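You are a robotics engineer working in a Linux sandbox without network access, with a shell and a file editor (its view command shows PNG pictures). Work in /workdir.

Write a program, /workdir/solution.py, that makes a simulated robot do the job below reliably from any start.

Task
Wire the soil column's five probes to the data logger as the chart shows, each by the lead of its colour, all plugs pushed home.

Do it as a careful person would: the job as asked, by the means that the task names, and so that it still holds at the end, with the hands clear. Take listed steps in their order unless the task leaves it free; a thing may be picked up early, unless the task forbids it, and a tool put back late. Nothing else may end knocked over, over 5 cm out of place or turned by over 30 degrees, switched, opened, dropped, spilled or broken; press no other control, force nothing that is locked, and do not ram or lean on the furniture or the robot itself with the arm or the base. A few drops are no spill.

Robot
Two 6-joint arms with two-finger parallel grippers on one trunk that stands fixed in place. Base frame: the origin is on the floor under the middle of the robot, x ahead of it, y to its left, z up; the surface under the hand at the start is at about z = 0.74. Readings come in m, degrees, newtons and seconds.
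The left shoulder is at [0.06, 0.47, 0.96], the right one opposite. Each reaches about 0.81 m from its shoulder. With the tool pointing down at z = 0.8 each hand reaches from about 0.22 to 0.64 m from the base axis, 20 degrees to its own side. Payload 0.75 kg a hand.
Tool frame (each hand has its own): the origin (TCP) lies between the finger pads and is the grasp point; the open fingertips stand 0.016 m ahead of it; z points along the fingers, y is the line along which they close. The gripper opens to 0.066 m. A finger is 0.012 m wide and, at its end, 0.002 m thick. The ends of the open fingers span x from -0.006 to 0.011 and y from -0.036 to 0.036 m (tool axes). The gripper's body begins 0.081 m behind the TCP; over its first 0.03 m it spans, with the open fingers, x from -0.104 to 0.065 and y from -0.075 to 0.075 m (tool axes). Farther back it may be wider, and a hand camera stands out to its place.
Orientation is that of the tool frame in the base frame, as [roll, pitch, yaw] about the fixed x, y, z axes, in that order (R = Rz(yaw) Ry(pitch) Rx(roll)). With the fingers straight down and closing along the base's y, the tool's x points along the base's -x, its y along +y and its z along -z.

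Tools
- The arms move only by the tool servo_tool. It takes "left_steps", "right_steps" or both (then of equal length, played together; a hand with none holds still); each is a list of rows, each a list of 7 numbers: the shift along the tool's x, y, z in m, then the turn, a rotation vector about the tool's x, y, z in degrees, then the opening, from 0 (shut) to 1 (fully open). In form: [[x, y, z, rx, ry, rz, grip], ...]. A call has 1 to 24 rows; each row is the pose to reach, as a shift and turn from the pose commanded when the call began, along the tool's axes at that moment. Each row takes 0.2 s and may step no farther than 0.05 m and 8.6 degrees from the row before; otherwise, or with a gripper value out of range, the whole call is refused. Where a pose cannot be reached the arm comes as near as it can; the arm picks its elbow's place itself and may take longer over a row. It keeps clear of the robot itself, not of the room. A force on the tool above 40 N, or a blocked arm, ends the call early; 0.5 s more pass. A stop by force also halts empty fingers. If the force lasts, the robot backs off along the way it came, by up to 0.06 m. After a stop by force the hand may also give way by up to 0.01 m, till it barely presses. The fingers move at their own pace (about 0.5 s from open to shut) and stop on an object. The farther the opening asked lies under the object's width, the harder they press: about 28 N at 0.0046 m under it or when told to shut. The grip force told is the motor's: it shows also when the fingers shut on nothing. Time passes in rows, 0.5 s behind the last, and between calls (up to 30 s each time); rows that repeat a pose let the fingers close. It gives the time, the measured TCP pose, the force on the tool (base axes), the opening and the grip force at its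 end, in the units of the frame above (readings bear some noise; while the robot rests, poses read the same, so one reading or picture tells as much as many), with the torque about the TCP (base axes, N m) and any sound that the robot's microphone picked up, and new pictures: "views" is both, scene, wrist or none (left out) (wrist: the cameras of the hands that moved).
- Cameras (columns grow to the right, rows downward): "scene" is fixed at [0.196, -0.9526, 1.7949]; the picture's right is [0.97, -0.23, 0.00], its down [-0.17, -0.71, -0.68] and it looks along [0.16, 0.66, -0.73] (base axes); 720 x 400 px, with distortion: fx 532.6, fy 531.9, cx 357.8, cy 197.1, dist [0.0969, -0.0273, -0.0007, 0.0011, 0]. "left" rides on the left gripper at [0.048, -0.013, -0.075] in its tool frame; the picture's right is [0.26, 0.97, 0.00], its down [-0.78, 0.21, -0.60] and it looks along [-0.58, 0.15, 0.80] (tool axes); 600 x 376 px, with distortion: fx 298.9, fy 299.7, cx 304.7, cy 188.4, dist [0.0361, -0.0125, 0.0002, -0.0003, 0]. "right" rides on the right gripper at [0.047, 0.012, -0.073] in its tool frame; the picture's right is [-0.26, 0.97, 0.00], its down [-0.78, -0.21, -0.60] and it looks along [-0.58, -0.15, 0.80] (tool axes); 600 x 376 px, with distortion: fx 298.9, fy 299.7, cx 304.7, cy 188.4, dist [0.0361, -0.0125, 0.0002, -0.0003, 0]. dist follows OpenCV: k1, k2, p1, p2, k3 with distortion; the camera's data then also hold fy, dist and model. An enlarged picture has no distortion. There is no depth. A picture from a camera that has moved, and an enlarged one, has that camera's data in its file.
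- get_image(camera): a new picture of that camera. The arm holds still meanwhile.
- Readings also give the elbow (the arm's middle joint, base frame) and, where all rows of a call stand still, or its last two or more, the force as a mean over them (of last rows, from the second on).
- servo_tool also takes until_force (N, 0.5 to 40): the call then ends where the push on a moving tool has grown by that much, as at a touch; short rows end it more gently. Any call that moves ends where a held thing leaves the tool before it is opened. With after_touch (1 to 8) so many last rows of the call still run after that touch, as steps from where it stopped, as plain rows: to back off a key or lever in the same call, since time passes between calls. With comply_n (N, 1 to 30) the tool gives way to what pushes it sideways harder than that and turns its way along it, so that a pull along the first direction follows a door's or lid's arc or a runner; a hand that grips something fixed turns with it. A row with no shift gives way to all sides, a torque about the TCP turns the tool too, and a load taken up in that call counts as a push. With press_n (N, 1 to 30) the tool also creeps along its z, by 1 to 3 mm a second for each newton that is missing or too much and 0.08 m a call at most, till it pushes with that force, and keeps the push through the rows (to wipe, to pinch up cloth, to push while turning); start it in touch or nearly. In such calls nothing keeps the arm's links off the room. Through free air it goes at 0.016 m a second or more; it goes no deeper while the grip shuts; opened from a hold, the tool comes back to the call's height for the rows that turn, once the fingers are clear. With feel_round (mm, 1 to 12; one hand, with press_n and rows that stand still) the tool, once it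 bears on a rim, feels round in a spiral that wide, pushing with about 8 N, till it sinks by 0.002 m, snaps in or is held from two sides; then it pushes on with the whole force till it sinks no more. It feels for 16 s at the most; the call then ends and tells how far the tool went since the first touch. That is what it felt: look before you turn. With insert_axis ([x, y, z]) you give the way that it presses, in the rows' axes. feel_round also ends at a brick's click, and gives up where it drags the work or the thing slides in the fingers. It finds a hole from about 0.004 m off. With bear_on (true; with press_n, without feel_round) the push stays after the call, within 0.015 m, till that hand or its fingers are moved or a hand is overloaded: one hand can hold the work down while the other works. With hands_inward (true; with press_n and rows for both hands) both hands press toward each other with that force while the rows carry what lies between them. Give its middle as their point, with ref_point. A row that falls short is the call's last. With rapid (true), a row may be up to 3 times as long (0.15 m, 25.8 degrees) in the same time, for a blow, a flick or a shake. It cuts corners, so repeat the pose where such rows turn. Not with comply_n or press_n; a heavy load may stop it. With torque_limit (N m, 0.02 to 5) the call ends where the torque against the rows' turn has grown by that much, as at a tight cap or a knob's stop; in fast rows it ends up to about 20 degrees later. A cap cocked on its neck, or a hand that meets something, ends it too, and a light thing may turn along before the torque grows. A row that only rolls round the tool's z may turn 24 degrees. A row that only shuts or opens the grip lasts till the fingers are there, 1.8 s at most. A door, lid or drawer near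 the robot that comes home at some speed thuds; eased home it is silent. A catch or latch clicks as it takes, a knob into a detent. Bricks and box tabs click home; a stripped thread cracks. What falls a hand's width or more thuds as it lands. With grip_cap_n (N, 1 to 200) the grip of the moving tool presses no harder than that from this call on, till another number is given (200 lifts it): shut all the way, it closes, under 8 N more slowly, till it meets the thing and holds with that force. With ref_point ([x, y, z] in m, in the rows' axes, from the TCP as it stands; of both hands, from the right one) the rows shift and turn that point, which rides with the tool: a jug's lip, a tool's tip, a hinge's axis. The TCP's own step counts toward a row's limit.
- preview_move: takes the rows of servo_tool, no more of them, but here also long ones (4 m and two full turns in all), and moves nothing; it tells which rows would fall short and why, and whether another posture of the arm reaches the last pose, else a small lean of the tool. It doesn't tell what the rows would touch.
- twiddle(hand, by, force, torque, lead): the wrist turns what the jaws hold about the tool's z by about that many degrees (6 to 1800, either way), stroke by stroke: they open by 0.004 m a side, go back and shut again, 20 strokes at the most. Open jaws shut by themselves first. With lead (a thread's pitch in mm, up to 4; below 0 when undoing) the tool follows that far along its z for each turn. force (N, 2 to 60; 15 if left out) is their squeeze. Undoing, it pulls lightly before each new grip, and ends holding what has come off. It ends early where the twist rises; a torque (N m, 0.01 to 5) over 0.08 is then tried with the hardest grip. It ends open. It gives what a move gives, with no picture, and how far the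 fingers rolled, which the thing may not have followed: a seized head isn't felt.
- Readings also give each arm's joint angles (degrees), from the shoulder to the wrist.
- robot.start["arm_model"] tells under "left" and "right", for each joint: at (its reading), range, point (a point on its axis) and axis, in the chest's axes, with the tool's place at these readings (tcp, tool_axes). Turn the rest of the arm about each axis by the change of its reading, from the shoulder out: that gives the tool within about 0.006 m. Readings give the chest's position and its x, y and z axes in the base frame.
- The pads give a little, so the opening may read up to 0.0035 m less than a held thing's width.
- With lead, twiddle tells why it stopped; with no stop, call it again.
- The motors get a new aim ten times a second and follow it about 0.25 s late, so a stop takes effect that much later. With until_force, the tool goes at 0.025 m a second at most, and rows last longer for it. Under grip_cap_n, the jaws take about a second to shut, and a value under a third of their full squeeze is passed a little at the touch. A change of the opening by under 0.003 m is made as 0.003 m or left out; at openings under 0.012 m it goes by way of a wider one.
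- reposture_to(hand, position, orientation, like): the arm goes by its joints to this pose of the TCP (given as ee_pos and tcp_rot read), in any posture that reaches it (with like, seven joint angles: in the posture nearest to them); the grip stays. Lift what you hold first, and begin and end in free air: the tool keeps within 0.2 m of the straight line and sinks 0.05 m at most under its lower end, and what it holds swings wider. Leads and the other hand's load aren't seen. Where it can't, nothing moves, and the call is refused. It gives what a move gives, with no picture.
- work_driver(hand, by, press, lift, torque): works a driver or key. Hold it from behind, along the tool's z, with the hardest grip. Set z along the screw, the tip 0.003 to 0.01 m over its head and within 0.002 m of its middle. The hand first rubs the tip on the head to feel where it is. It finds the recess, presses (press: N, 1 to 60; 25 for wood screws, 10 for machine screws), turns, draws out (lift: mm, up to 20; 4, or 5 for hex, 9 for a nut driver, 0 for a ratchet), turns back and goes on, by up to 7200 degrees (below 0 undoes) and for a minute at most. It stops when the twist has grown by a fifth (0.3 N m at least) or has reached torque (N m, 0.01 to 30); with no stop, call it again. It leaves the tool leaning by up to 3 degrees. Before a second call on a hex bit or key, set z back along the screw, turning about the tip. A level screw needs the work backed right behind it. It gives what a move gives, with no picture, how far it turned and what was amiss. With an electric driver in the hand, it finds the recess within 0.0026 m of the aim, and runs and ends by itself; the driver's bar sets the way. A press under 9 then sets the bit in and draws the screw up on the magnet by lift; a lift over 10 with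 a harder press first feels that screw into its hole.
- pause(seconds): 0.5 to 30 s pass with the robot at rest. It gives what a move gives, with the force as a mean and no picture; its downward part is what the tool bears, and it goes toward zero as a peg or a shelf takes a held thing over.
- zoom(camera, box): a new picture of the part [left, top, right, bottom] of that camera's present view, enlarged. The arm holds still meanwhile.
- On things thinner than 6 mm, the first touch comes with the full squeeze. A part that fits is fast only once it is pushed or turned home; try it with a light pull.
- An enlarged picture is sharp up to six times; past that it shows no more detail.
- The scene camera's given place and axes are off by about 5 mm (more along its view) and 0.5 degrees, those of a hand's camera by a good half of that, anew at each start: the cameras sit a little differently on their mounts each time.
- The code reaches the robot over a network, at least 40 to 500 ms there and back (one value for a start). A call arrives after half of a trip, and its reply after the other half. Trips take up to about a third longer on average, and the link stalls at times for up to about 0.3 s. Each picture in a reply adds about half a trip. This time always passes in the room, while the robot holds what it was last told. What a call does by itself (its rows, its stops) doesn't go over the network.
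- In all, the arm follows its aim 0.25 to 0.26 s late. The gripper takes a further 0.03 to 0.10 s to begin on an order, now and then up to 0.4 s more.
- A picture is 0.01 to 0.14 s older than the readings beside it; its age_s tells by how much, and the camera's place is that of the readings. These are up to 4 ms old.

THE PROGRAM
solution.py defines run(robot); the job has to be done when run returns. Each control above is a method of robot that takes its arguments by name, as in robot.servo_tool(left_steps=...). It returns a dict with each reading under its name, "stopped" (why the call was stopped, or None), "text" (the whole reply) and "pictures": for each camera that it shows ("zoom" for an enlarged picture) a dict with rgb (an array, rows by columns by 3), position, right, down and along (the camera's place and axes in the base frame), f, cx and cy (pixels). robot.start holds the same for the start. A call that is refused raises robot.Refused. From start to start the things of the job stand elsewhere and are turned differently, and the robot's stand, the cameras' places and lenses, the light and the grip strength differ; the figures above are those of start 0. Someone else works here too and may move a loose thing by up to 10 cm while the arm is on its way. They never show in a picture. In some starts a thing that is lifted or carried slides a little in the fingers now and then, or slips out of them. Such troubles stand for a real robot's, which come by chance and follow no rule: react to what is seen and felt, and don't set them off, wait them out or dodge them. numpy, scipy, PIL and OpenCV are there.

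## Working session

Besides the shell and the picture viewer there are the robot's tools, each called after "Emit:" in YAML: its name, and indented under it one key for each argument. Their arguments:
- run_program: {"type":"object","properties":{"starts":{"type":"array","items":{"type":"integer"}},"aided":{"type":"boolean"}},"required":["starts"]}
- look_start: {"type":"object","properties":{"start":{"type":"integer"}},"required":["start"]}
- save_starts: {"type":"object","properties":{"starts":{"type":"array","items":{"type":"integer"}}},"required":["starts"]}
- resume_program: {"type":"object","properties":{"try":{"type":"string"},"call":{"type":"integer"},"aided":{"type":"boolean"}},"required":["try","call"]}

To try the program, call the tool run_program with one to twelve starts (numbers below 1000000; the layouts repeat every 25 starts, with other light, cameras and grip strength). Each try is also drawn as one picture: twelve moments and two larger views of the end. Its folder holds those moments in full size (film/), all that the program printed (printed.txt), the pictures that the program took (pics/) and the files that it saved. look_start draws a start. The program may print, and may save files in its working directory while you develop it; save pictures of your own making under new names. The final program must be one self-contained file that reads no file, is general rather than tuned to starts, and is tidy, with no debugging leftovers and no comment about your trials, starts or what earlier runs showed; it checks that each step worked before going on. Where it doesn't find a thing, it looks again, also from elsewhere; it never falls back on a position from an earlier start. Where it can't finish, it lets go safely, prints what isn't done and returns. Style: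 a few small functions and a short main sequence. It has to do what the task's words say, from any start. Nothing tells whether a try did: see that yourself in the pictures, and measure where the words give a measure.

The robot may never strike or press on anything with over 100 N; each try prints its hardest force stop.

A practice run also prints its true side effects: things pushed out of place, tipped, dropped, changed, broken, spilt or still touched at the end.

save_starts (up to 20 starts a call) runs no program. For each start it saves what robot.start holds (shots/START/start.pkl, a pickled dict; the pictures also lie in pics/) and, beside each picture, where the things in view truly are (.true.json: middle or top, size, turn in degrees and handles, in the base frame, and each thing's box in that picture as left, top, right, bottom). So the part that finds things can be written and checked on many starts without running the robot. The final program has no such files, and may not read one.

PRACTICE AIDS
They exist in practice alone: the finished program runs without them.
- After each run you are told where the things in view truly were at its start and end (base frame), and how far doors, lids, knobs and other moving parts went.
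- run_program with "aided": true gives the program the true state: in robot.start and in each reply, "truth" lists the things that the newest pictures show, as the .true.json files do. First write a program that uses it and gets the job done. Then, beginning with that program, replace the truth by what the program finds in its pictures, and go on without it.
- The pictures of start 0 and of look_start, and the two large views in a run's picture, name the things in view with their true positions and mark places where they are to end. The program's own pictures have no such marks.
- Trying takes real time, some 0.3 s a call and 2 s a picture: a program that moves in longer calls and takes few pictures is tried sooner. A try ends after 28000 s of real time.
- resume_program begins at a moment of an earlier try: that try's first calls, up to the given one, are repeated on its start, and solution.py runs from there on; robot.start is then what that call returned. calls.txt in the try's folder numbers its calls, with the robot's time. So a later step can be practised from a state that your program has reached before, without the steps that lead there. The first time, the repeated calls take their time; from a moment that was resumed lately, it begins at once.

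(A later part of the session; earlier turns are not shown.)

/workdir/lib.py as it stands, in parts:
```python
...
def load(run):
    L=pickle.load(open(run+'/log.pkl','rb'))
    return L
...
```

```bash
cd /workdir; cat src/f_pick.py
```

```text
# ---------------------------------------------------------------- taking a plug from the bench

def obstacles(sockets):
    """Boxes that the hands keep out of: the two fixtures, the wall, the robot's body and the plugs in the sockets."""
    fixtures, plugs = [], []
    for arm, row in sockets.items():
        half, height = FIXTURE[arm.side]
        x, y, _ = np.mean([socket.middle for socket in row.values()], axis=0)
        fixtures.append((np.array([x, y - half, 0.0]), np.array([x + 0.2, y + half, BENCH_Z + height])))
        plugs += [(socket.middle - [0.05, 0.008, 0.06], socket.middle + [0.0, 0.008, 0.008])
                  for socket in row.values() if socket.gap is not None]
    wall = np.array([x + 0.12, -2.0, 0.0]), np.full(3, 2.0)
    return [*fixtures, wall, *BODY, *plugs]


def hand_points(opening):
    """Points on the outside of the fingers, their rail and the cameras, in the tool's frame."""
    def sheet(first, second):
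        return np.linspace(np.linspace(*first, 4), np.linspace(*second, 4), 9).reshape(-1, 3)

    tip, knuckle = opening / 2 + 0.002, opening / 2 + 0.028
    half = np.vstack([
        sheet(([-0.004, tip, FINGERTIP], [0.009, tip, FINGERTIP]), ([-0.03, knuckle, -0.053], [0.022, knuckle, -0.053])),
        sheet(([-0.022, 0, -0.078], [0.02, 0, -0.078]), ([-0.022, 0.076, -0.078], [0.02, 0.076, -0.078])),
        [[-0.104, 0.022, -0.095], [0.065, 0.025, -0.072]]])
    return np.vstack([half, half * [1, -1, 1]])


def hand_clearance(place, axes, opening, boxes):
    return clearance(place + hand_points(opening) @ axes.T, boxes).min()


def travel(arm, place, axes):
    """Go to a pose above the height of the fixtures."""
    here, now = arm.pose()
    if here[2] < SAFE_Z - 0.01 and arm.reaches([(here, now), ([*here[:2], SAFE_Z], now)], 0):
        arm.move([*here[:2], SAFE_Z])
    arm.move(place, axes)


def scan(arm, colours, boxes):
    """Look over this hand's half of the bench; returns the clearest plug seen of each colour."""
    found = {}
    arm.opening = FULL_OPENING
    for x, y, tilt in SCAN:
        place, axes = np.array([x, y * arm.sign, 0.98]), tool_axes(0, tilt)
        wanted = [colour for colour in colours if colour not in found or found[colour].quality < 0.78]
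        if wanted and arm.posture(place, axes) is not None:
            travel(arm, place, axes)
            view = arm.look()
            for colour in wanted:
                for plug in find_plugs(view, colour, boxes):
                    clearer = colour not in found or plug.quality > found[colour].quality
                    if clearer and plug.middle[1] * arm.sign > REACH_Y[arm.side]:
                        found[colour] = plug
    return found


# Place and tilt of the hand for looking over the bench.
SCAN = ((0.33, 0.27, -25), (0.33, 0.42, -25), (0.33, 0.12, -25), (0.33, 0.57, -25), (0.43, 0.5, -15), (0.43, 0.35, -15),
        (0.43, 0.2, -15), (0.4, 0.05, -10), (0.26, 0.2, -25), (0.26, 0.35, -25), (0.26, 0.5, -25))


def views_of(arm, plug, sides, boxes, wide=False):
    """Pictures of a plug from each of these sides in turn (degrees from the way its pin points); wide ones show its cord."""
    pixel_row, distance, tilts = (280, 0.3, (-32, -20)) if wide else (125, 0.23, (10, -5, 25))
    arm.opening = FULL_OPENING
    for side in sides:
        for turn, tilt, roll in product((0, 40, -40, 90, -90, 180), tilts, (0, 15, -15)):
            axes = tool_axes(heading_of(plug.pin) + (side + turn) * arm.sign, tilt, roll)
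            place = aim(arm.view, plug.middle, pixel_row, distance, axes)
            if hand_clearance(place, axes, arm.opening, boxes) > 0.015 and arm.reaches([(place, axes)], 5):
                travel(arm, place, axes)
                yield arm.look()
                break


def look_closely(arm, colour, guess, boxes, attempt):
    """Find a plug again from close by, from further sides if need be."""
    for view in views_of(arm, guess, (0, -60, 35) if attempt % 2 == 0 else (35, -30, -80), boxes):
        plugs = [plug for plug in find_plugs(view, colour, boxes)
                 if plug.quality > 0.7 - 0.03 * attempt and np.linalg.norm(plug.middle - guess.middle) < 0.15]
        say('  close',len(LOG)-1,[(p.middle.round(3).tolist(),round(heading_of(p.pin)),float(round(p.pin[2],2)),float(round(p.quality,2))) for p in plugs])
        if plugs:
            return max(plugs, key=lambda plug: plug.quality)
    raise Trouble(f"the {colour} plug was not found")


Grasp = namedtuple("Grasp", "turn tilt roll opening")
BARREL_GRASPS = list(map(Grasp._make, product((0, 180), (15, 10, 22, 0), (0, 5, -5, 10, -10, 15, -15, 20, -20, 25, -25),
                                              (0.028, 0.024, 0.021))))
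CORD_GRASPS = list(map(Grasp._make, product((0, 180), (10, 0), [0], [0.016])))


def grasp_pose(part, grasp, height):
    """The hand's pose for this grasp, so far above the place where the fingertips meet the bench."""
    heading = heading_of(part.pin) + grasp.turn
    axes = tool_axes(heading, grasp.tilt + np.degrees(part.pin[2]) * np.cos(np.radians(grasp.turn)), grasp.roll)
    return part.middle - axes @ HOLD - height * tool_axes(heading, 0, grasp.roll)[:, 2], axes


def plan_grasp(arm, part, grasps, boxes, margin):
    """The most upright of these grasps that the arm reaches with this margin to the boxes, or None."""
    plans = []
    for grasp in grasps:
        free = min(hand_clearance(*grasp_pose(part, grasp, height), grasp.opening, boxes) for height in (0, 0.025))
        cost = abs(grasp.roll) + abs(grasp.tilt - 15) * 0.7 - 1000 * grasp.opening + 4000 * max(0.008 - free, 0)
        if free > margin:
            plans.append((cost + grasp.turn / 3, grasp))
    for _, grasp in sorted(plans):
        poses = [grasp_pose(part, grasp, height) for height in (0.11, 0.04, -0.004)]
        if arm.reaches(poses) and arm.may_go(poses):
            return grasp
    return None


def descend(arm, poses):
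    """Go down through these poses, but no farther once the fingers rest on something."""
    for place, axes in poses:
        arm.move(place, axes)
        if place[2] < BENCH_Z + 0.032 and arm.pose()[0][2] > place[2] + 0.006:
            break


def pull(arm, place, axes):
    """Move with a lead in the fingers, and let it go where it catches."""
    try:
        arm.move(place, axes)
    except Trouble:
        arm.grip(0.028)
        raise


def pick(arm, colour, plug, grasp):
    """Take a plug from the bench and lift it; returns it in the hand's frame."""
    say('  plan',tuple(grasp),round(plug.crowding,2))
    arm.opening = grasp.opening
    arm.move(*grasp_pose(plug, grasp, 0.11))
    arm.move(*grasp_pose(plug, grasp, 0.035))
    plug = fit_lying(arm.look(), colour, plug)
    say('  hover',len(LOG)-1,plug.middle,plug.pin[2].round(2),round(heading_of(plug.pin),1),round(plug.quality,2))
    if plug.quality < 0.5:
        raise Trouble(f"the {colour} plug has moved")
    slant = abs(np.sin(np.radians(grasp.roll))) / 2       # a rolled hand meets the bench with one finger first
    descend(arm, [grasp_pose(plug, grasp, height + slant * arm.opening) for height in (0.02, 0.009, 0.003, 0.0005)])
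    if abs(grasp.roll) > 5:
        arm.grip(0.018)
        descend(arm, [grasp_pose(plug, grasp, slant * 0.015)])
    arm.grip(0)
    held = plug.seen_from(*arm.pose())
    say('  grip',arm.width,held.middle,arm.force)
    if abs(arm.width - HELD_WIDTH) > 0.002:
        arm.grip(grasp.opening)
        raise Trouble(f"the fingers did not close on the {colour} plug alone")
    place, axes = grasp_pose(plug, grasp, 0.085)
    pull(arm, place - 0.015 * plug.pin, axes)
    if grasp.turn:
        raise Trouble(f"the {colour} plug has to be gripped the other way round")
    return Part(np.array([held.middle[0], 0, HOLD[2]]), rot(np.cross(held.pin, unit(held.pin * [1, 0, 1]))) @ held.axes)


def free_spots(view, colour, plug, socket):
    """Places on the open bench, some way from this plug; those with few leads and towards its cord come first."""
    spots, side = [], view.arm.side
    for turn, distance in product(range(-135, 136, 45), (0.07, 0.13)):
        x, y, z = plug.middle - distance * level(heading_of(plug.pin) + turn)
        spot = np.array([socket.middle[0] - np.clip(socket.middle[0] - x, 0.12, 0.24), y, z])
        if np.linalg.norm(spot - plug.middle) > 0.05 and y * view.arm.sign > REACH_Y[side] + 0.05:
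            spots.append((crowding(view, colour, Part(spot, plug.axes), 2.0) + abs(turn) / 1500 + distance, spot))
    return [spot for _, spot in sorted(spots, key=lambda pair: pair[0])]


def plan_drag(view, colour, plug, socket, boxes):
    """The hand's poses for taking a plug's cord and for drawing the plug to a free spot, or None."""
    arm, spots, far_end = view.arm, free_spots(view, colour, plug, socket), socket.partner.middle
    for cord in trace_cord(view, colour, plug):
        part = Part(cord.middle + (PLUG_RADIUS - CORD_RADIUS) * UP, cord.axes)
        grasp = crowding(view, colour, cord, 0.7) < CROWDED / 2 and plan_grasp(arm, part, CORD_GRASPS, boxes, 0.006)
        length = np.linalg.norm(part.middle - plug.middle)
        for spot in spots if grasp else ():
            goal = Part(spot + unit(spot - plug.middle) * length, part.axes)
            slack = max(SLACK_LENGTH - length, np.linalg.norm(part.middle - far_end)) - np.linalg.norm(goal.middle - far_end)
            taking = [grasp_pose(part, grasp, height) for height in (0.11, 0.03, 0.009, 0.002, -0.003)]
            drawing = [grasp_pose(part, grasp, 0.02), grasp_pose(goal, grasp, 0.02), grasp_pose(goal, grasp, 0.005)]
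            free = slack > 0 and hand_clearance(*drawing[-1], 0.028, boxes) > 0.01
            if free and arm.reaches(drawing) and arm.may_go(drawing):
                say('  drag',len(LOG)-1,tuple(grasp),'plug',plug.middle,'cord',part.middle,'spot',spot,round(plug.crowding,2))
                return taking, drawing
    return None


def drag(arm, colour, plug, socket, boxes):
    """Draw a plug over the bench by its cord.  Returns whether the hand found a place to take the cord."""
    views = chain([arm.view], views_of(arm, plug, (0, 45, -45), boxes, wide=True))
    taking, drawing = next(filter(None, (plan_drag(view, colour, plug, socket, boxes) for view in views)), ([], []))
    if taking:
        arm.opening = CORD_GRASPS[0].opening
        arm.move(*taking[0])
        descend(arm, taking[1:])
        arm.grip(0)
        say('  cordgrip',arm.width,arm.force)
        for pose in drawing if arm.width > 0.001 else ():
            pull(arm, *pose)
        let_go(arm)
    return bool(taking)


def over_bench(arm, spot, headings, heights):
    """Poses at these heights over a spot on the bench, for the first of the headings that the arm reaches."""
    for heading in headings:
        poses = [(np.array([*spot[:2], BENCH_Z + height]), tool_axes(heading * arm.sign, 15)) for height in heights]
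        if arm.reaches(poses):
            return poses
    return []


def put_down(arm, spot):
    """Lay whatever the fingers hold on the bench at this spot, and open them."""
    if arm.opening == 0 and arm.width > 0.001:
        for pose in over_bench(arm, spot, (80, 60, 100, 40, 0, -40), (0.11, 0.045, 0.03, 0.024, 0.0205)):
            arm.move(*pose)
    arm.grip(0.028)
    if arm.pose()[0][2] < SAFE_Z - 0.03:
        back_off(arm, 0.06)


def let_go(arm):
    """Take the load off the hand, open it a little and lift it clear."""
    arm.relax()
    arm.grip(0.024)
    back_off(arm, 0.045)


def back_off(arm, distance):
    """Draw the hand back along its fingers."""
    place, axes = arm.pose()
    arm.move(place - distance * axes[:, 2], step=0.015)
```

```bash
cd /workdir; cat src/g_insert.py src/h_main.py src/z_debug.py
```

```text
# ---------------------------------------------------------------- plugging in

GOOD_HOLD = Part(HOLD, tool_axes(0, 15).T)       # a plug as it should lie in the hand's frame


def measure_held(arm, view, colour, held):
    """The plug in the hand's frame; once measured, it counts as slid only where the picture clearly shows so."""
    if abs(arm.width - HELD_WIDTH) > 0.003:
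        raise Trouble(f"the {colour} plug slipped from the fingers")
    best = held
    mark = fit_plug(view, colour, held.carried(*view.hand), [0.0004] * 3 + [0.006] * 2, [0.001]).quality if held.quality else 0
    kept=mark  # DEBUG
    for swing in (0, 0.25, -0.25, 0.5, -0.5):
        guess = Part(held.middle, rot([0, swing, 0]) @ held.axes).carried(*view.hand)
        plug = fit_plug(view, colour, guess, [0.006, 0.002, 0.004, 0.15, 0.03]).seen_from(*view.hand)
        between_fingers = abs(plug.middle[1]) < 0.002 and plug.middle[2] < 0.023
        if between_fingers and plug.quality > np.clip(mark + 0.08, 0.4, 0.68):
            best, mark = plug, plug.quality
        if mark > 0.68:
            break
    say('   held',len(LOG)-1,(best.middle*1000).round(1),'tilt',np.degrees(np.arctan2(best.pin[2],-best.pin[0])).round(1),'yaw',np.degrees(best.pin[1]).round(1),round(best.quality,2),'KEPT %.2f'%kept if best is held else '')
    return best


def aligned(held, socket, roll, depth):
    """The hand's pose at which the pin's tip is this deep in the socket (below zero: before it)."""
    axes = tool_axes(heading_of(socket.pin), 15, roll)
    turn = np.cross(axes @ held.pin, socket.pin)
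    axes = rot(unit(turn + 1e-9) * np.arccos(np.clip(axes @ held.pin @ socket.pin, -1, 1))) @ axes
    return socket.at(depth - PLUG_TIP) - DROOP * UP - axes @ held.middle, axes


def face_clearance(arm, held, socket, roll):
    """How far the hand stays from the socket's face when it has pushed the plug home."""
    face = socket.middle - [0, 0.1, 0.1], np.array([*socket.middle[:2] + 0.1, BENCH_Z + FIXTURE[arm.side][1]])
    return hand_clearance(*aligned(held, socket, roll, HOME_DEPTH), 0.024, [face])


def best_roll(arm, held, socket):
    """The roll about the pin that leaves the joints room and keeps the hand off the socket's face."""
    def merit(roll):
        postures = [arm.posture(*aligned(held, socket, roll, depth)) for depth in (-0.08, 0.025)]
        room = min(-99 if joints is None else min(arm.room(joints), 20) for joints in postures)
        return room - abs(roll) / 10 + 2000 * min(face_clearance(arm, held, socket, roll), 0)

    return max(-arm.sign * np.arange(0, 31, 5), key=merit)


def sits_well(arm, held, socket, roll):
    """Whether the plug lies deep in the fingers, and so that they stay clear of the socket's face."""
    return held.middle[2] < 0.0175 and face_clearance(arm, held, socket, roll) > -0.003


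def tip_in(arm, held, socket):
    """The pin's tip in the socket's frame: depth, to the left, up."""
    return (held.carried(*arm.pose()).at(PLUG_TIP) + DROOP * UP - socket.middle) @ socket.axes


def look_at_held(arm, colour, held, socket):
    """Measure the held plug over the plain bench; returns it and the roll with which it goes into the socket."""
    for pose in over_bench(arm, socket.at(-0.135) + [0, 0.03 * arm.sign, 0], (55, 40, 70, 25, 0), [0.105]):
        arm.move(*pose)
    view = arm.zoom(held.carried(*arm.pose()).at(np.array([-PLUG_HALF, PLUG_TIP])))
    held = measure_held(arm, view, colour, Part(held.middle, held.axes))
    return held, best_roll(arm, held, socket)


def approach(arm, colour, held, socket, roll):
    """Bring the pin's tip to the socket's mouth, correcting both by sight; returns them as last seen."""
    for depth, height in ((-0.07, 0.025), (-0.035, 0), (-0.018, 0), (-0.01, 0), (-0.005, 0), (-0.002, 0)):
        if not sits_well(arm, held, socket, roll):
            raise Trouble(f"the {colour} plug sits badly in the fingers")
        place, axes = aligned(held, socket, roll, depth)
        arm.move(place + height * UP, axes)
        if -0.04 < depth < -0.015:
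            held, view = measure_at(arm, colour, held, socket)
            socket = fit_socket(view, socket)
    return held, socket


def push_home(arm, held, socket, roll):
    """Push the pin in along its axis, harder where it sticks.  Returns whether it snapped home."""
    force, lead, tip = 3.0, np.zeros(3), tip_in(arm, held, socket)
    say('   tip',(tip*1000).round(1))
    arm.snapped = False
    for _ in range(45):
        place, axes = aligned(held, socket, roll, tip[0])
        reply = arm.press(place + socket.axes @ lead, axes, force * socket.pin)
        last, tip = tip, tip_in(arm, held, socket)
        say('   push',len(LOG)-1,force,(tip*1000).round(1),arm.force,reply['stopped'],'SNAP' if 'snap' in reply['text'] else '','POP' if 'pop' in reply['text'] else '')
        if reply["stopped"]:
            return False
        if arm.snapped or tip[0] > HOME_DEPTH + 0.004 or force > (13 if tip[0] < 0.007 else 28):
            break
        if tip[0] - last[0] < (0.0012 if force < 12 else 0.0006):
            force += 2 if tip[0] < 0.005 or force > 12 else 3
        lead = np.clip(lead - tip * [0, 0.5, 0.5], -0.003, 0.003)     # steer against the pin's leaning
    arm.rest()           # under the lasting push the pin goes the rest of the way
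    arm.relax()
    return arm.snapped


def draw_out(arm, held, socket, roll):
    """Pull the held plug straight back until its pin is free."""
    for force in range(3, 31, 3):
        depth = tip_in(arm, held, socket)[0]
        if depth < -0.003:
            break
        arm.press(*aligned(held, socket, roll, depth - 0.002), -force * socket.pin)
    arm.move(*aligned(held, socket, roll, -0.04))


def measure_at(arm, colour, held, socket):
    """The held plug and a picture that shows it with the socket."""
    view = arm.zoom(np.vstack([held.carried(*arm.pose()).at(-PLUG_HALF), socket.middle]))
    return measure_held(arm, view, colour, held), view


def plug_in(arm, colour, held, socket):
    """Carry the held plug to its socket, push it in and let go."""
    for _ in range(3):
        held, roll = look_at_held(arm, colour, held, socket)
        say('  roll',roll)
        held, mouth = approach(arm, colour, held, socket, roll)
        socket.snapped = push_home(arm, held, mouth, roll)
        if socket.snapped:
            return let_go(arm)
        depth, *aside = tip_in(arm, measure_at(arm, colour, held, mouth)[0], mouth)
        say('  entered',round(depth*1000,1),(np.array(aside)*1000).round(1))
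        if depth > ENTERED and np.hypot(*aside) < 0.003:
            return let_go(arm)
        draw_out(arm, held, mouth, roll)
    raise Trouble(f"the {colour} plug would not go in")


def seat_gap(view, socket):
    """How far a plug stands off this socket, told by its black boot between barrel and cord; None if there is none."""
    behind = np.r_[np.arange(-0.01, BOOT_LENGTH - 0.0025, 0.0005), BOOT_LENGTH + np.arange(0.002, 0.0055, 0.0005)]
    barrel, cord = behind < 0, behind > BOOT_LENGTH
    gaps = np.arange(-0.003, 0.013, 0.00025)
    line = socket.at(-2 * PLUG_HALF - behind - gaps[:, None]) + BOOT_RADIUS * UP
    value = np.array([view.sample(line + side * socket.axes[:, 1]).max(2) for side in np.linspace(-0.004, 0.004, 9)])
    value[..., cord] = value[..., cord].max(0)       # the cord may bend aside
    value, bright = value[2:-2], barrel | cord
    likeness = unit(value - value.mean(2, keepdims=True) + 1e-6) @ unit(bright - bright.mean())
    seen = gaps[likeness.argmax(1)][likeness.max(1) > 0.92]
    say('   seat',len(LOG)-1,(seen*1000).round(1),likeness.max().round(2))
    return seen.min() if len(seen) else None


def seat(arm, socket):
    """Look how far a plug stands off this socket; while it does, take hold of it anew and push."""
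    roll = best_roll(arm, GOOD_HOLD, socket)
    place, axes = aligned(GOOD_HOLD, socket, roll, HOME_DEPTH - 0.005)
    for pushes_left in (3, 2, 1, 0):
        arm.opening = 0.028
        arm.move(place - 0.055 * axes[:, 2], axes)
        socket.gap = seat_gap(arm.zoom(socket.at(np.array([-0.05, 0.0]))), socket)
        if socket.gap is None or socket.done or not pushes_left:
            return
        depth = HOME_DEPTH - socket.gap
        for height in (0.025, 0.008, 0):
            arm.move(aligned(GOOD_HOLD, socket, roll, depth)[0] - height * axes[:, 2], axes)
        arm.grip(0)
        say('  regrip',arm.width,round(socket.gap*1000,1))
        if abs(arm.width - HELD_WIDTH) < 0.002:
            plug = Part(socket.at(depth - PLUG_TIP) - DROOP * UP, socket.axes)
            socket.snapped = push_home(arm, plug.seen_from(*arm.pose()), socket, roll)
        let_go(arm)


# ---------------------------------------------------------------- the job

def next_colour(found, sockets):
    """First a plug at a fixture's foot.  Else one whose cord won't come to hang over another and that no lead
    crowds; of those first one that a cord might sweep off the bench's near edge, then the nearest to its socket."""
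    def cost(colour):
        offsets = [plug.middle - sockets[colour].middle for other, plug in found.items() if other != colour]
        covered = sum(abs(offset[1]) < 0.06 and offset[0] > -0.11 for offset in offsets)
        distance = sockets[colour].middle[0] - found[colour].middle[0]
        hindrance = -3 if distance < AT_FOOT else 3 * covered + 2 * (found[colour].crowding > CROWDED)
        return hindrance + 1.5 * sockets[colour].attempts + (-distance if distance > NEAR_EDGE else distance)

    return min(found, key=cost)


def connect(arm, colour, guess, socket, boxes):
    """One attempt to take a plug from the bench and put it in its socket, or to draw it to where it can be taken."""
    attempt = socket.attempts
    socket.attempts += 1
    try:
        plug = look_closely(arm, colour, guess, boxes, attempt)
        grasps = [grasp for grasp in BARREL_GRASPS if grasp.opening <= (0.028, 0.024, 0.021)[attempt % 3]]
        grasp = plan_grasp(arm, plug, grasps, boxes, 0.001)
        hemmed_in = plug.crowding > CROWDED or clearance(plug.middle, boxes[:2]) < AT_FOOT
        if (not grasp or attempt % 4 == 3 or hemmed_in and attempt < 2) and drag(arm, colour, plug, socket, boxes):
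            return
        if not grasp:
            raise Trouble(f"the hand cannot get at the {colour} plug")
        plug_in(arm, colour, pick(arm, colour, plug, grasp), socket)
        seat(arm, socket)
    except Trouble as trouble:
        say('TROUBLE',len(LOG)-1,trouble)
        print(trouble)
        x = np.clip(guess.middle[0] - socket.middle[0], -0.19, -0.11) + socket.middle[0] - 0.025 * (attempt % 3)
        put_down(arm, [x, guess.middle[1]])


def wire(arm, sockets):
    """Put this hand's end of each lead in its socket."""
    row = sockets[arm]
    while todo := [colour for colour, socket in row.items() if socket.gap is None and socket.attempts < ATTEMPTS]:
        found = scan(arm, todo, obstacles(sockets))
        if not found:
            raise Trouble(f"the {arm.side} hand finds no more plugs")
        colour = next_colour(found, row)
        say('==',arm.side,colour,len(LOG),found[colour].middle,round(heading_of(found[colour].pin)),round(found[colour].quality,2),{c:round(float(p.crowding),2) for c,p in found.items()})
        connect(arm, colour, found[colour], row[colour], obstacles(sockets))


def inspect(arm, sockets):
    """Go along this hand's row and see that each plug is still home."""
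    row = sorted(sockets[arm].values(), key=lambda socket: socket.middle[1])
    travel(arm, row[0].middle + [-0.12, 0, 0.1], tool_axes(0, 15, best_roll(arm, GOOD_HOLD, row[0])))
    for socket in row:
        seat(arm, socket)


def park(arm):
    travel(arm, [0.27, 0.47 * arm.sign, 1.03], tool_axes(0, 0))


def twice(step, *arguments):
    """Try a step once more if it fails."""
    try:
        return step(*arguments)
    except Trouble as trouble:
        print(trouble)
        return step(*arguments)


def learn_layout(left, right):
    """For each arm, the socket that each colour belongs in."""
    park(right)
    probes, sightings = twice(survey_sockets, left)
    channels = twice(find_channels, left, probes)
    say(channels)
    park(left)
    inputs, _ = twice(survey_sockets, right)
    park(right)
    sockets = {left: probes_by_colour(probes, sightings), right: {colour: inputs[channels[colour] - 1] for colour in COLOURS}}
    for colour in COLOURS:
        sockets[left][colour].partner, sockets[right][colour].partner = sockets[right][colour], sockets[left][colour]
    return sockets


def work(step, arm, sockets):
    """Let one arm do a step, as far as it gets, and then stand clear."""
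    try:
        step(arm, sockets)
    except Trouble as trouble:
        say('BROKE OFF',len(LOG)-1,trouble)
        print(trouble)
        arm.grip(0.028)
    twice(park, arm)


def not_done(sockets):
    return [f"{colour} at the {'probes' if arm.side == 'left' else 'logger'}"
            for arm, row in sockets.items() for colour, socket in row.items() if not socket.done]


def main(robot):
    arms, sockets = (Arm(robot, "left"), Arm(robot, "right")), None
    try:
        sockets = learn_layout(*arms)
        for _ in range(ROUNDS):
            for step, arm in product((wire, inspect), arms):
                work(step, arm, sockets)
            if not not_done(sockets):
                return print("All ten plugs are home.")
    except Trouble as trouble:
        say('GAVE UP',len(LOG)-1,trouble)
        print(trouble)
    print("Not plugged in:", ", ".join(not_done(sockets)) if sockets else "all leads")


import pickle, traceback
np.set_printoptions(precision=4, suppress=True, linewidth=200)
LOG=[];DEBUG={}
OUT=open('out.txt','w') if __name__!='lib' else None
def say(*a): print(*a,file=OUT,flush=True)
def trace(arm,place,axes,o):
    p,R=arm.pose()
    say('  ',len(LOG)-1,arm.side[0],'to',np.asarray(place),'err',((p-place)*1000).round(1),'' if axes is None else np.degrees(rotvec(R@axes.T)).round(1),'F',arm.force,'w',arm.width,'t',o['t'],o['text'].split('t: ')[0][:260].strip(),[l for l in o['text'].split('\n') if 'heard' in l])
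def slim(o):
    o=dict(o)
    if 'pictures' in o: o['pictures']={c:{**p,'rgb':cv2.imencode('.jpg',np.ascontiguousarray(p['rgb']),[1,97,cv2.IMWRITE_JPEG_SAMPLING_FACTOR,cv2.IMWRITE_JPEG_SAMPLING_FACTOR_444])[1]} for c,p in o['pictures'].items()}
    return o
class Rec:
    def __init__(s, robot):
        s.r=robot; s.Refused=robot.Refused; s.start=robot.start
        LOG.append(('start',{},slim(robot.start)))
    def __getattr__(s,n):
        f=getattr(s.r,n)
        def g(**k):
            if len(LOG)>2300: raise RuntimeError('too many calls')
            o=f(**k); LOG.append((n,k,slim(o)))
            return o
        return g
def run(robot):
    try:
        main(Rec(robot))
    except Exception:
        say(traceback.format_exc()); print(traceback.format_exc()[-400:])
    finally:
        pickle.dump(LOG,open('log.pkl','wb'))
```

```bash
cd /workdir; for s in 27 31 35; do echo "#### $s"; grep -E '^==|TROUBLE|BROKE|drag|cordgrip|  plan|hover|regrip|entered|close|  grip' runs/026_start$s/out.txt | cut -c1-200; done
```

```text
#### 27
== left blue 118 [0.5503 0.4509 0.7457] 84 0.91 {'red': 0.0, 'yellow': 0.0, 'green': 0.0, 'blue': 0.0, 'white': 0.0}
  close 124 [([0.548, 0.45, 0.747], 85, 0.0, 0.86)]
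  plan (0, 15, -15, 0.028) 0.0
  hover 148 [0.548  0.4498 0.7474] 0.0 84.7 0.89
  grip 0.0125 [-0.0011  0.0027  0.0135] [-7.1  0.1  6.5]
== left green 209 [0.2837 0.3677 0.7449] 93 0.95 {'red': 0.0, 'yellow': 0.0, 'green': 0.0, 'white': 0.0}
  close 212 [([0.284, 0.367, 0.747], 94, 0.0, 0.88)]
  plan (0, 15, 0, 0.028) 0.0
  hover 221 [0.2841 0.367  0.7473] -0.0 93.3 0.89
  grip 0.0125 [-0.0017  0.0011  0.0122] [ 2.7 -2.9  0.6]
== left yellow 281 [0.5154 0.3789 0.7454] 85 0.92 {'red': 0.0, 'yellow': 0.0, 'white': 0.0}
  close 287 [([0.513, 0.379, 0.747], 85, 0.0, 0.89)]
  plan (0, 15, -5, 0.028) 0.0
  hover 293 [0.5132 0.3786 0.7474] 0.0 85.0 0.89
  grip 0.0126 [-0.0013  0.0008  0.0131] [-4.8  0.9  4.1]
== left white 352 [0.4357 0.368  0.7458] 92 0.92 {'red': 0.0, 'white': 0.0}
  close 355 [([0.435, 0.368, 0.747], 92, -0.0, 0.84)]
  plan (0, 15, 0, 0.028) 0.0
  hover 361 [0.4346 0.3677 0.7477] -0.0 92.1 0.89
  grip 0.0126 [-0.0016  0.0002  0.0116] [ 2.  -2.1  9.5]
== left red 417 [0.3445 0.322  0.7454] 93 1.0 {'red': 0.0}
  close 420 [([0.344, 0.323, 0.747], 93, -0.0, 0.88)]
  plan (0, 15, 0, 0.028) 0.0
  hover 430 [0.3443 0.3224 0.7476] -0.0 92.6 0.91
  grip 0.0126 [-0.0022 -0.0008  0.0114] [-3.5 -1.5  9.6]
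== right green 495 [ 0.3146 -0.3601  0.7453] -86 0.89 {'red': 0.0, 'yellow': 0.0, 'green': 0.0, 'blue': 0.0, 'white': 0.0}
  close 497 [([0.315, -0.36, 0.746], -86, -0.01, 0.86)]
  plan (0, 15, 0, 0.028) 0.0
  hover 504 [ 0.3151 -0.3603  0.7458] -0.01 -86.8 0.88
  grip 0.0127 [-0.0038 -0.0016  0.0125] [-1.9 -1.1  3.3]
== right yellow 563 [ 0.5078 -0.332   0.7457] -102 1.0 {'red': 0.0, 'yellow': 0.0, 'blue': 0.0, 'white': 0.0}
  close 569 [([0.507, -0.332, 0.746], -101, -0.01, 0.88)]
  plan (0, 15, 10, 0.028) 0.0
  hover 574 [ 0.5076 -0.3326  0.7449] -0.02 -100.7 0.89
  grip 0.0127 [-0.0026 -0.0012  0.0139] [-7.4 -3.1  4.7]
== right white 640 [ 0.4398 -0.3803  0.7457] -97 0.84 {'red': 0.0, 'white': 0.0, 'blue': 0.09}
  close 642 [([0.44, -0.378, 0.747], -98, -0.0, 0.77)]
  plan (0, 15, 0, 0.028) 0.0
  hover 648 [ 0.4405 -0.3787  0.7462] -0.01 -97.7 0.83
  grip 0.0125 [-0.0028 -0.0023  0.0116] [-4.5 -1.4  3.1]
== right red 709 [ 0.3649 -0.2661  0.7461] -95 1.0 {'red': 0.0, 'blue': 0.1}
  close 715 [([0.365, -0.266, 0.746], -95, -0.01, 0.88)]
  plan (0, 15, 0, 0.028) 0.0
  hover 721 [ 0.3651 -0.2665  0.7456] -0.01 -95.1 0.89
  grip 0.0126 [-0.0017  0.0014  0.0118] [-6.  -4.3  5.5]
== right blue 803 [0.6002 0.053  0.7467] 89 0.88 {'blue': 0.0}
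  close 807 []
TROUBLE 808 the right arm was stopped
BROKE OFF 810 the right arm was stopped
== right blue 913 [0.6003 0.0519 0.7468] 88 0.91 {'blue': 0.0}
  close 917 []
  close 923 []
TROUBLE 923 the blue plug was not found
== right blue 961 [0.6006 0.0534 0.7467] 90 0.91 {'blue': 0.0}
  close 965 []
  close 973 []
  close 979 []
TROUBLE 979 the blue plug was not found
== right blue 1019 [0.6001 0.0486 0.7472] 88 0.88 {'blue': 0.0}
  close 1023 []
  close 1029 []
TROUBLE 1029 the blue plug was not found
== right blue 1083 [ 0.3931 -0.1131  0.7464] 165 0.77 {'blue': 0.1}
  close 1088 [([0.394, -0.113, 0.745], 163, -0.31, 0.7)]
  plan (0, 15, 0, 0.024) 0.04
  hover 1095 [ 0.3931 -0.1128  0.7448] -0.3 162.8 0.67
  grip 0.0127 [-0.0015 -0.0005  0.0107] [-0.4 -2.2  4.2]
TROUBLE 1105 the blue plug sits badly in the fingers
== right blue 1128 [ 0.3773 -0.1145  0.7454] -9 0.95 {'blue': 0.02}
  close 1135 [([0.378, -0.116, 0.745], -5, -0.01, 0.89)]
  plan (0, 15, 0, 0.021) 0.03
  hover 1145 [ 0.3798 -0.1145  0.7431] -0.05 -9.2 0.89
  grip 0.0127 [ 0.0009 -0.0029  0.0161] [-2.8 -4.  12.9]
#### 31
== left green 126 [0.3075 0.3352 0.7451] 93 1.0 {'red': 0.0, 'yellow': 0.0, 'green': 0.0, 'blue': 0.0, 'white': 0.07}
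  close 128 [([0.308, 0.335, 0.747], 93, 0.0, 0.88)]
  plan (0, 15, 0, 0.028) 0.0
  hover 138 [0.3081 0.3346 0.7471] -0.0 92.4 0.88
  grip 0.0122 [-0.0007  0.0009  0.0125] [-7.7  7.2 13.8]
== left red 192 [0.5061 0.3195 0.7454] 72 0.97 {'red': 0.0, 'yellow': 0.0, 'blue': 0.0, 'white': 0.06}
  close 199 [([0.504, 0.32, 0.747], 72, 0.0, 0.89)]
  plan (0, 15, 0, 0.028) 0.0
  hover 207 [0.504  0.3191 0.748 ] -0.0 72.2 0.91
  grip 0.0126 [-0.0021  0.0007  0.0124] [ 0.3 -2.9 11.7]
== left blue 263 [0.478  0.38   0.7467] 46 0.86 {'yellow': 0.0, 'blue': 0.0, 'white': 0.08}
  close 268 [([0.478, 0.381, 0.746], 44, -0.01, 0.88)]
  plan (0, 15, 0, 0.028) 0.0
  hover 278 [0.4783 0.3816 0.7464] -0.04 44.4 0.89
  grip 0.0126 [-0.0006  0.0017  0.0136] [ 3.8 -1.4  9.1]
== left white 341 [0.4487 0.357  0.7461] 76 0.91 {'yellow': 0.0, 'white': 0.0}
  close 347 [([0.448, 0.357, 0.747], 76, 0.0, 0.89)]
  plan (0, 15, 0, 0.028) 0.0
  hover 353 [0.4476 0.357  0.7478] -0.0 76.4 0.91
  grip 0.0122 [-0.0013  0.0008  0.0124] [-7.1  3.7  4.6]
== left yellow 416 [0.3857 0.286  0.7463] 95 1.0 {'yellow': 0.0}
  close 423 [([0.385, 0.288, 0.747], 95, -0.0, 0.89)]
  plan (0, 15, 0, 0.028) 0.0
  hover 433 [0.3849 0.2872 0.7474] -0.0 94.9 0.89
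  grip 0.0126 [-0.0013  0.0027  0.0125] [ 4.1 -1.7 10.7]
== right yellow 491 [ 0.481  -0.3501  0.7453] -82 0.89 {'red': 0.0, 'yellow': 0.03, 'green': 0.0, 'blue': 0.0, 'white': 0.11}
  close 496 [([0.481, -0.349, 0.746], -82, -0.0, 0.8)]
  plan (0, 15, 0, 0.028) 0.02
  hover 506 [ 0.4815 -0.3509  0.744 ] -0.01 -82.2 0.81
  grip 0.0163 [-0.002   0.001   0.0121] [ 0.3  0.  10.2]
TROUBLE 512 the fingers did not close on the yellow plug alone
== right red 523 [ 0.3908 -0.2806  0.7464] -95 1.0 {'red': 0.0, 'yellow': 0.03, 'green': 0.0, 'blue': 0.0, 'white': 0.13}
  close 529 [([0.391, -0.279, 0.746], -95, -0.01, 0.86)]
  plan (0, 15, 0, 0.028) 0.0
  hover 537 [ 0.3908 -0.2809  0.7445] -0.02 -95.2 0.88
  grip 0.0129 [-0.0032  0.0025  0.0119] [-0.9  1.2 10.5]
  entered 14.0 [ 0.5 -0.4]
  regrip 0.0126 4.0
== right green 629 [ 0.3304 -0.3807  0.7461] -87 0.84 {'yellow': 0.02, 'green': 0.0, 'blue': 0.0, 'white': 0.13}
  close 631 [([0.33, -0.381, 0.746], -87, -0.01, 0.86)]
  plan (0, 15, 0, 0.028) 0.0
  hover 639 [ 0.3299 -0.3828  0.7447] -0.01 -87.5 0.88
  grip 0.0129 [-0.0009  0.0024  0.0111] [-0.6  1.9 17.7]
== right yellow 694 [ 0.4781 -0.3492  0.7454] -82 0.88 {'yellow': 0.02, 'blue': 0.0, 'white': 0.13}
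  close 701 [([0.479, -0.349, 0.745], -81, -0.0, 0.81)]
  plan (0, 15, 0, 0.024) 0.03
  hover 706 [ 0.4787 -0.3502  0.7438] -0.01 -81.5 0.81
  grip 0.0167 [-0.0025 -0.0023  0.0124] [-4.9 -2.3  6.2]
TROUBLE 712 the fingers did not close on the yellow plug alone
== right white 723 [ 0.4855 -0.3177  0.7454] -83 1.0 {'yellow': 0.01, 'blue': 0.0, 'white': 0.15}
  close 727 [([0.486, -0.316, 0.746], -83, -0.01, 0.81)]
  plan (0, 15, 0, 0.028) 0.12
  hover 750 [ 0.4859 -0.3176  0.7445] -0.02 -83.4 0.84
  grip 0.0126 [-0.0009  0.0007  0.0138] [-6.3 -3.   9.8]
  entered 0.3 [ 1.1 -1.1]
TROUBLE 798 the white plug sits badly in the fingers
== right white 858 [ 0.4803 -0.3246  0.7459] -71 0.77 {'yellow': 0.09, 'blue': 0.0, 'white': 0.16}
  close 861 []
  close 866 []
  close 870 [([0.482, -0.324, 0.744], -72, 0.01, 0.73)]
  plan (0, 15, 0, 0.024) 0.17
  hover 891 [ 0.4817 -0.3246  0.7434] 0.01 -71.9 0.38
TROUBLE 891 the white plug has moved
== right yellow 937 [ 0.4811 -0.3078  0.7457] -58 1.0 {'yellow': 0.09, 'blue': 0.0, 'white': 0.16}
  close 941 [([0.479, -0.314, 0.747], -63, 0.0, 0.84)]
  plan (0, 15, 0, 0.021) 0.01
  hover 947 [ 0.4777 -0.3121  0.7498] 0.01 -63.9 0.92
  grip 0.0129 [-0.0017  0.001   0.0106] [-1.9 -0.6  3.2]
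  entered -8.9 [ -0.8 -13.7]
  entered -6.4 [-1.1 -8.3]
  entered -3.7 [-0.8 -5.8]
TROUBLE 1050 the yellow plug would not go in
== right blue 1074 [ 0.3861 -0.2671  0.7464] -99 1.0 {'blue': 0.0, 'white': 0.0, 'yellow': 0.0}
  close 1077 [([0.387, -0.266, 0.746], -99, -0.01, 0.83)]
  plan (0, 15, 0, 0.028) 0.0
  hover 1085 [ 0.3863 -0.2679  0.7446] -0.02 -99.0 0.88
  grip 0.0126 [-0.0026  0.0042  0.0118] [-3.   1.5 12.1]
== right white 1151 [ 0.4335 -0.3203  0.7457] -103 1.0 {'white': 0.0, 'yellow': 0.0}
  close 1158 [([0.435, -0.318, 0.747], -102, -0.0, 0.77)]
  plan (0, 15, 0, 0.021) 0.0
  hover 1168 [ 0.434  -0.3204  0.745 ] -0.01 -102.4 0.81
  grip 0.0126 [-0.0009  0.001   0.0109] [0.7 1.8 9.4]
  entered 2.3 [ 2.8 -0.2]
== right yellow 1265 [ 0.4889 -0.111   0.7456] 81 0.94 {'yellow': 0.0}
  close 1268 [([0.489, -0.11, 0.745], 69, -0.35, 0.88)]
  drag 1271 (0, 10, 0, 0.016) plug [ 0.489  -0.1099  0.7452] cord [ 0.4754 -0.1531  0.7546] spot [ 0.4645 -0.1755  0.7452] 0.0
  cordgrip 0.0003 [-2.3 -1.5  1.8]
== right yellow 1297 [ 0.4928 -0.1121  0.7456] 82 0.91 {'yellow': 0.0}
  close 1301 [([0.491, -0.109, 0.746], 70, -0.36, 0.84)]
  plan (0, 15, 0, 0.024) 0.0
  hover 1311 [ 0.4911 -0.1112  0.7472] -0.37 70.0 0.89
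  grip 0.0122 [-0.0019  0.0011  0.008 ] [-10.6  -8.6   2.7]
#### 35
== left red 127 [0.5731 0.3587 0.7453] 92 1.0 {'red': 0.0, 'green': 0.0, 'blue': 0.0, 'yellow': 0.0, 'white': 0.0}
  close 133 [([0.571, 0.358, 0.747], 92, 0.0, 0.88)]
  drag 141 (0, 10, 0, 0.016) plug [0.5712 0.3583 0.7468] cord [0.5174 0.1358 0.7468] spot [0.4688 0.2883 0.7468] 0.01
  cordgrip 0.0023 [-6.4  5.4  3. ]
== left yellow 167 [0.5202 0.4992 0.7452] 80 0.97 {'red': 0.0, 'green': 0.0, 'blue': 0.0, 'yellow': 0.0, 'white': 0.0}
  close 173 [([0.519, 0.499, 0.747], 81, -0.0, 0.89)]
  plan (0, 15, -10, 0.028) 0.0
  hover 182 [0.519  0.4995 0.7465] -0.0 80.1 0.89
  grip 0.0125 [-0.0012  0.0011  0.0133] [-8.3  1.2  5.4]
== left white 238 [0.3528 0.4774 0.7457] 94 0.98 {'red': 0.0, 'green': 0.0, 'blue': 0.2, 'white': 0.0}
  close 241 [([0.353, 0.478, 0.747], 93, -0.0, 0.88)]
  plan (0, 15, 0, 0.028) 0.0
  hover 249 [0.3526 0.4781 0.7465] -0.01 93.5 0.91
  grip 0.0125 [-0.0015  0.0004  0.0122] [-11.3   0.3  14.3]
== left red 349 [0.4985 0.2601 0.7458] 22 0.89 {'red': 0.0, 'green': 0.0, 'blue': 0.1}
  close 355 [([0.498, 0.261, 0.746], 22, -0.0, 0.91)]
  plan (0, 15, 0, 0.024) 0.0
  hover 365 [0.4982 0.2608 0.7466] -0.01 22.1 0.91
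  grip 0.0125 [-0.      0.0018  0.013 ] [-6.2  4.2  1.9]
== left green 466 [0.3236 0.3475 0.7451] 94 0.95 {'green': 0.0, 'blue': 0.18}
  close 470 [([0.324, 0.347, 0.747], 94, 0.0, 0.88)]
  plan (0, 15, 0, 0.028) 0.0
  hover 476 [0.3234 0.3479 0.7467] 0.0 94.1 0.89
  grip 0.0125 [-0.0011  0.0019  0.0121] [-4.4  4.   7.7]
== left blue 576 [0.4758 0.3381 0.746 ] 77 0.77 {'blue': 0.19}
  close 583 []
  close 586 []
  close 592 []
TROUBLE 592 the blue plug was not found
== left blue 647 [0.4759 0.338  0.746 ] 77 0.75 {'blue': 0.19}
  close 650 []
  close 654 []
  close 661 [([0.477, 0.339, 0.745], 77, 0.01, 0.73)]
  plan (0, 15, 0, 0.024) 0.22
  hover 691 [0.4757 0.3396 0.746 ] 0.0 77.3 0.8
  grip 0.0125 [-0.0006  0.0009  0.013 ] [-6.   2.   5.4]
TROUBLE 709 the blue plug sits badly in the fingers
== left blue 725 [0.4497 0.3458 0.7452] 69 0.94 {'blue': 0.11}
  close 729 [([0.449, 0.345, 0.747], 70, 0.0, 0.89)]
  plan (0, 15, 0, 0.021) 0.19
  hover 738 [0.449  0.3455 0.7464] 0.0 69.4 0.61
  grip 0.0125 [-0.0008  0.0018  0.0132] [-6.3  1.8  3. ]
== right yellow 803 [ 0.5492 -0.2018  0.7461] -66 1.0 {'yellow': 0.0, 'green': 0.0, 'blue': 0.0, 'white': 0.0, 'red': 0.06}
  close 810 [([0.547, -0.203, 0.747], -66, 0.0, 0.88)]
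  drag 813 (0, 10, 0, 0.016) plug [ 0.5469 -0.2031  0.7467] cord [ 0.5134 -0.1234  0.7467] spot [ 0.4677 -0.1392  0.7467] 0.0
  cordgrip 0.0018 [-4.6 -5.3 10.3]
== right blue 843 [ 0.4087 -0.3744  0.7454] -94 0.89 {'yellow': 0.0, 'green': 0.0, 'blue': 0.0, 'white': 0.0, 'red': 0.09}
  close 846 [([0.408, -0.375, 0.747], -95, -0.0, 0.86)]
  plan (0, 15, 0, 0.028) 0.0
  hover 856 [ 0.4077 -0.3741  0.7468] -0.01 -94.5 0.88
  grip 0.0125 [-0.0024  0.0003  0.0113] [0.8 1.1 8.5]
== right white 927 [ 0.3945 -0.2549  0.746 ] -91 1.0 {'yellow': 0.0, 'green': 0.0, 'white': 0.0, 'red': 0.06}
  close 934 [([0.394, -0.256, 0.747], -91, -0.0, 0.83)]
  plan (0, 15, 0, 0.028) 0.0
  hover 944 [ 0.3935 -0.2556  0.747 ] -0.01 -91.3 0.84
  grip 0.0125 [-0.0026 -0.001   0.0114] [-6.4 -3.   4.2]
== right yellow 1011 [ 0.4777 -0.1741  0.7457] -45 0.94 {'yellow': 0.0, 'green': 0.0, 'red': 0.15}
  close 1018 [([0.475, -0.177, 0.746], -45, -0.01, 0.91)]
  plan (0, 15, 0, 0.024) 0.0
  hover 1024 [ 0.4758 -0.1755  0.7465] -0.0 -44.5 0.89
  grip 0.0125 [-0.0016  0.0002  0.0117] [-6.8 -8.   3.1]
== right green 1094 [ 0.3646 -0.3491  0.7451] -87 0.94 {'green': 0.0, 'red': 0.06}
  close 1097 [([0.364, -0.349, 0.747], -87, -0.01, 0.86)]
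  plan (0, 15, 0, 0.028) 0.0
  hover 1103 [ 0.3639 -0.3481  0.7468] -0.01 -86.8 0.88
  grip 0.0125 [-0.002  -0.0001  0.0115] [ 3.1  2.1 11.5]
== right red 1186 [ 0.4291 -0.1456  0.7465] -74 0.8 {'red': 0.21}
  close 1191 [([0.429, -0.147, 0.746], -74, -0.01, 0.84)]
  plan (0, 15, 0, 0.028) 0.04
  hover 1201 [ 0.429  -0.1468  0.7463] -0.0 -73.6 0.83
  grip 0.0143 [-0.0014 -0.0006  0.0151] [-2.1 -0.5 10.8]
TROUBLE 1208 the right arm was stopped
== right red 1229 [ 0.4102 -0.1514  0.7455] -83 1.0 {'red': 0.01}
  close 1233 [([0.406, -0.154, 0.746], -80, -0.01, 0.89)]
  drag 1236 (0, 10, 0, 0.016) plug [ 0.4057 -0.1537  0.7457] cord [ 0.3949 -0.1082  0.7459] spot [ 0.3486 -0.1132  0.7457] 0.06
  cordgrip 0.0021 [-8.8 -8.4  9.2]
== right red 1256 [ 0.3083 -0.1377  0.7454] -107 0.95 {'red': 0.0}
  close 1263 [([0.307, -0.14, 0.747], -107, -0.01, 0.86)]
  plan (0, 15, 0, 0.021) 0.0
  hover 1273 [ 0.3074 -0.1394  0.7466] -0.01 -106.9 0.88
  grip 0.0125 [-0.0018 -0.0002  0.0115] [2.5 1.7 7.3]
```

```bash
cd /workdir; cat t30.py; sed -n '/== right blue 803/,/== right blue 913/p' runs/026_start27/out.txt | cut -c1-220 | head -30; python - <<'E'
import pickle
L=pickle.load(open('/workdir/runs/026_start27/log.pkl','rb'))
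print([i for i in range(770,1090) if L[i][0] in('get_image','zoom')])
E
```

```text
from lib import *
import sys
ims=[]
for a in sys.argv[3:]:
    s,calls=a.split(':')
    L=load(f'runs/{s}')
    for c in map(int,calls.split(',')):
        im=np.ascontiguousarray(dec(list(L[c][2]['pictures'].values())[0])['rgb'][...,::-1]);cv2.putText(im,'%s/%d'%(s[9:],c),(5,25),0,0.8,(0,255,255),2);ims.append(im)
mosaic(ims,'v/a.png',int(sys.argv[1]),float(sys.argv[2]))
== right blue 803 [0.6002 0.053  0.7467] 89 0.88 {'blue': 0.0}
   803 r to [ 0.5328 -0.0184  0.8475] err [-7.4  1.  47. ] [-5.3  5.8 -0.5] F [4.9 4.1 4.7] w 0.0656 t 907.7  []
  close 807 []
   808 r to [ 0.5239 -0.0157  0.8427] err [14.9  5.4 56.1] [-1.5  7.8  0.1] F [4.3 3.1 3.3] w 0.0656 t 915.5  []
TROUBLE 808 the right arm was stopped
   810 r to [ 0.33 -0.27  0.98] err [154.3 111.8 -14.4] [ 7.3 -4.9  1.8] F [0.6 0.2 0.2] w 0.0656 t 922.2  []
BROKE OFF 810 the right arm was stopped
   812 r to [ 0.27 -0.47  1.03] err [80.1 39.6 41. ] [ 4.3  2.5 -1.1] F [5.9 0.4 2.7] w 0.0276 t 928.6  []
   813 r to [ 0.27 -0.47  1.03] err [-2.7 -2.1  1.4] [ 0.1 -0.8  0.1] F [5.8 0.3 2.4] w 0.0276 t 930.4  []
   814 l to [0.4751 0.0926 0.8967] err [-1.   1.3  2.9] [ 0.7 -0.3  0.2] F [-6.5  5.3  1.1] w 0.0277 t 934.4  []
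   815 l to [0.5573 0.1247 0.8512] err [-1.8 -2.3 -1.5] [-0.1  0.2 -0.3] F [-9.   5.   0.5] w 0.0277 t 936.2  []
   seat 820 [ 3.  -0.5 -0.7 -0.7] 1.0
   821 l to [0.5571 0.1845 0.8559] err [-1.6 -1.4 -8.4] [-0.2  0.7  0.2] F [ 9.3 -4.6 -2. ] w 0.0277 t 942.0  []
   seat 824 [ 4.3  0.  -0.2 -0.5 -0.2] 1.0
   825 l to [0.5571 0.2325 0.8598] err [-0.1  2.4 -0.6] [ 0.2  0.2 -0. ] F [-1.2  0.5 -5.5] w 0.0277 t 946.1  []
   seat 832 [-0.2 -0.5 -0.5 -0.5  0. ] 1.0
   833 l to [0.5569 0.3025 0.8598] err [-1.7 -1.2  1.8] [-0.4  0.1  0.1] F [ 9.3 -3.8 -1.6] w 0.0277 t 954.3  []
   seat 836 [-0.2 -0.7 -0.7 -0.5 -0.2] 1.0
   837 l to [0.5568 0.3725 0.8598] err [-0.9 -1.3  0.4] [-0.7  0.2  0.2] F [ 9.2 -2.4 -1.2] w 0.0277 t 958.1  []
   seat 840 [ 0.  -0.2 -0.2  0.   0.3] 1.0
   841 l to [0.5551 0.372  0.88  ] err [-1.  -0.4  1.7]  F [-1.  -0.4 -4. ] w 0.0277 t 961.2  []
   842 l to [0.27 0.47 1.03] err [-3.4  0.5  2.8] [-0.6 -1.6 -0.1] F [ 5.5 -1.2  2. ] w 0.0277 t 964.6  []
   843 r to [ 0.4671 -0.2756  0.8935] err [-0.7 -1.7 -1. ] [-0.7 -0.2  0.1] F [-5.4 -3.7  0.9] w 0.0276 t 967.8  []
   844 r to [ 0.5494 -0.2758  0.8566] err [-1.5  0.8 -0.4] [0.1 0.1 0. ] F [-8.5 -3.2  0.3] w 0.0276 t 969.8  []
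   seat 849 [] 0.79
   850 r to [ 0.5491 -0.2308  0.8566] err [ 0.7 -0.  -0.3] [-0.2  0.  -0.1] F [-8.2 -4.9 -0.2] w 0.0276 t 975.6  []
   seat 852 [-0.5 -1.  -1.  -1.  -0.7] 0.99
   853 r to [ 0.549  -0.197   0.8556] err [-0.5 -0.4 -3. ] [-0.6  0.3 -0.2] F [-1.1 -0.4  2. ] w 0.0276 t 978.3  []
   seat 857 [-0.7 -1.  -1.  -0.7 -0.5] 1.0
   858 r to [ 0.5488 -0.1628  0.8527] err [-1.5  1.2 -1.6] [ 0.1 -0.1  0.5] F [ 0.9 -0.4  2. ] w 0.0276 t 983.1  []
[772, 776, 781, 785, 789, 793, 797, 802, 807, 820, 824, 832, 836, 840, 849, 852, 857, 865, 871, 880, 884, 890, 894, 898, 902, 906, 912, 917, 923, 929, 934, 939, 943, 947, 951, 955, 960, 965, 973, 979, 986, 990, 995, 999, 1004, 1009, 1014, 1018, 1023, 1029, 1036, 1041, 1045, 1049, 1055, 1060, 1064, 1070, 1074, 1078, 1082, 1088]
```

```bash
cd /workdir; python t30.py 3 1.0 026_start27:776,781,802,807,917,1082
```

```text
(no output)
```

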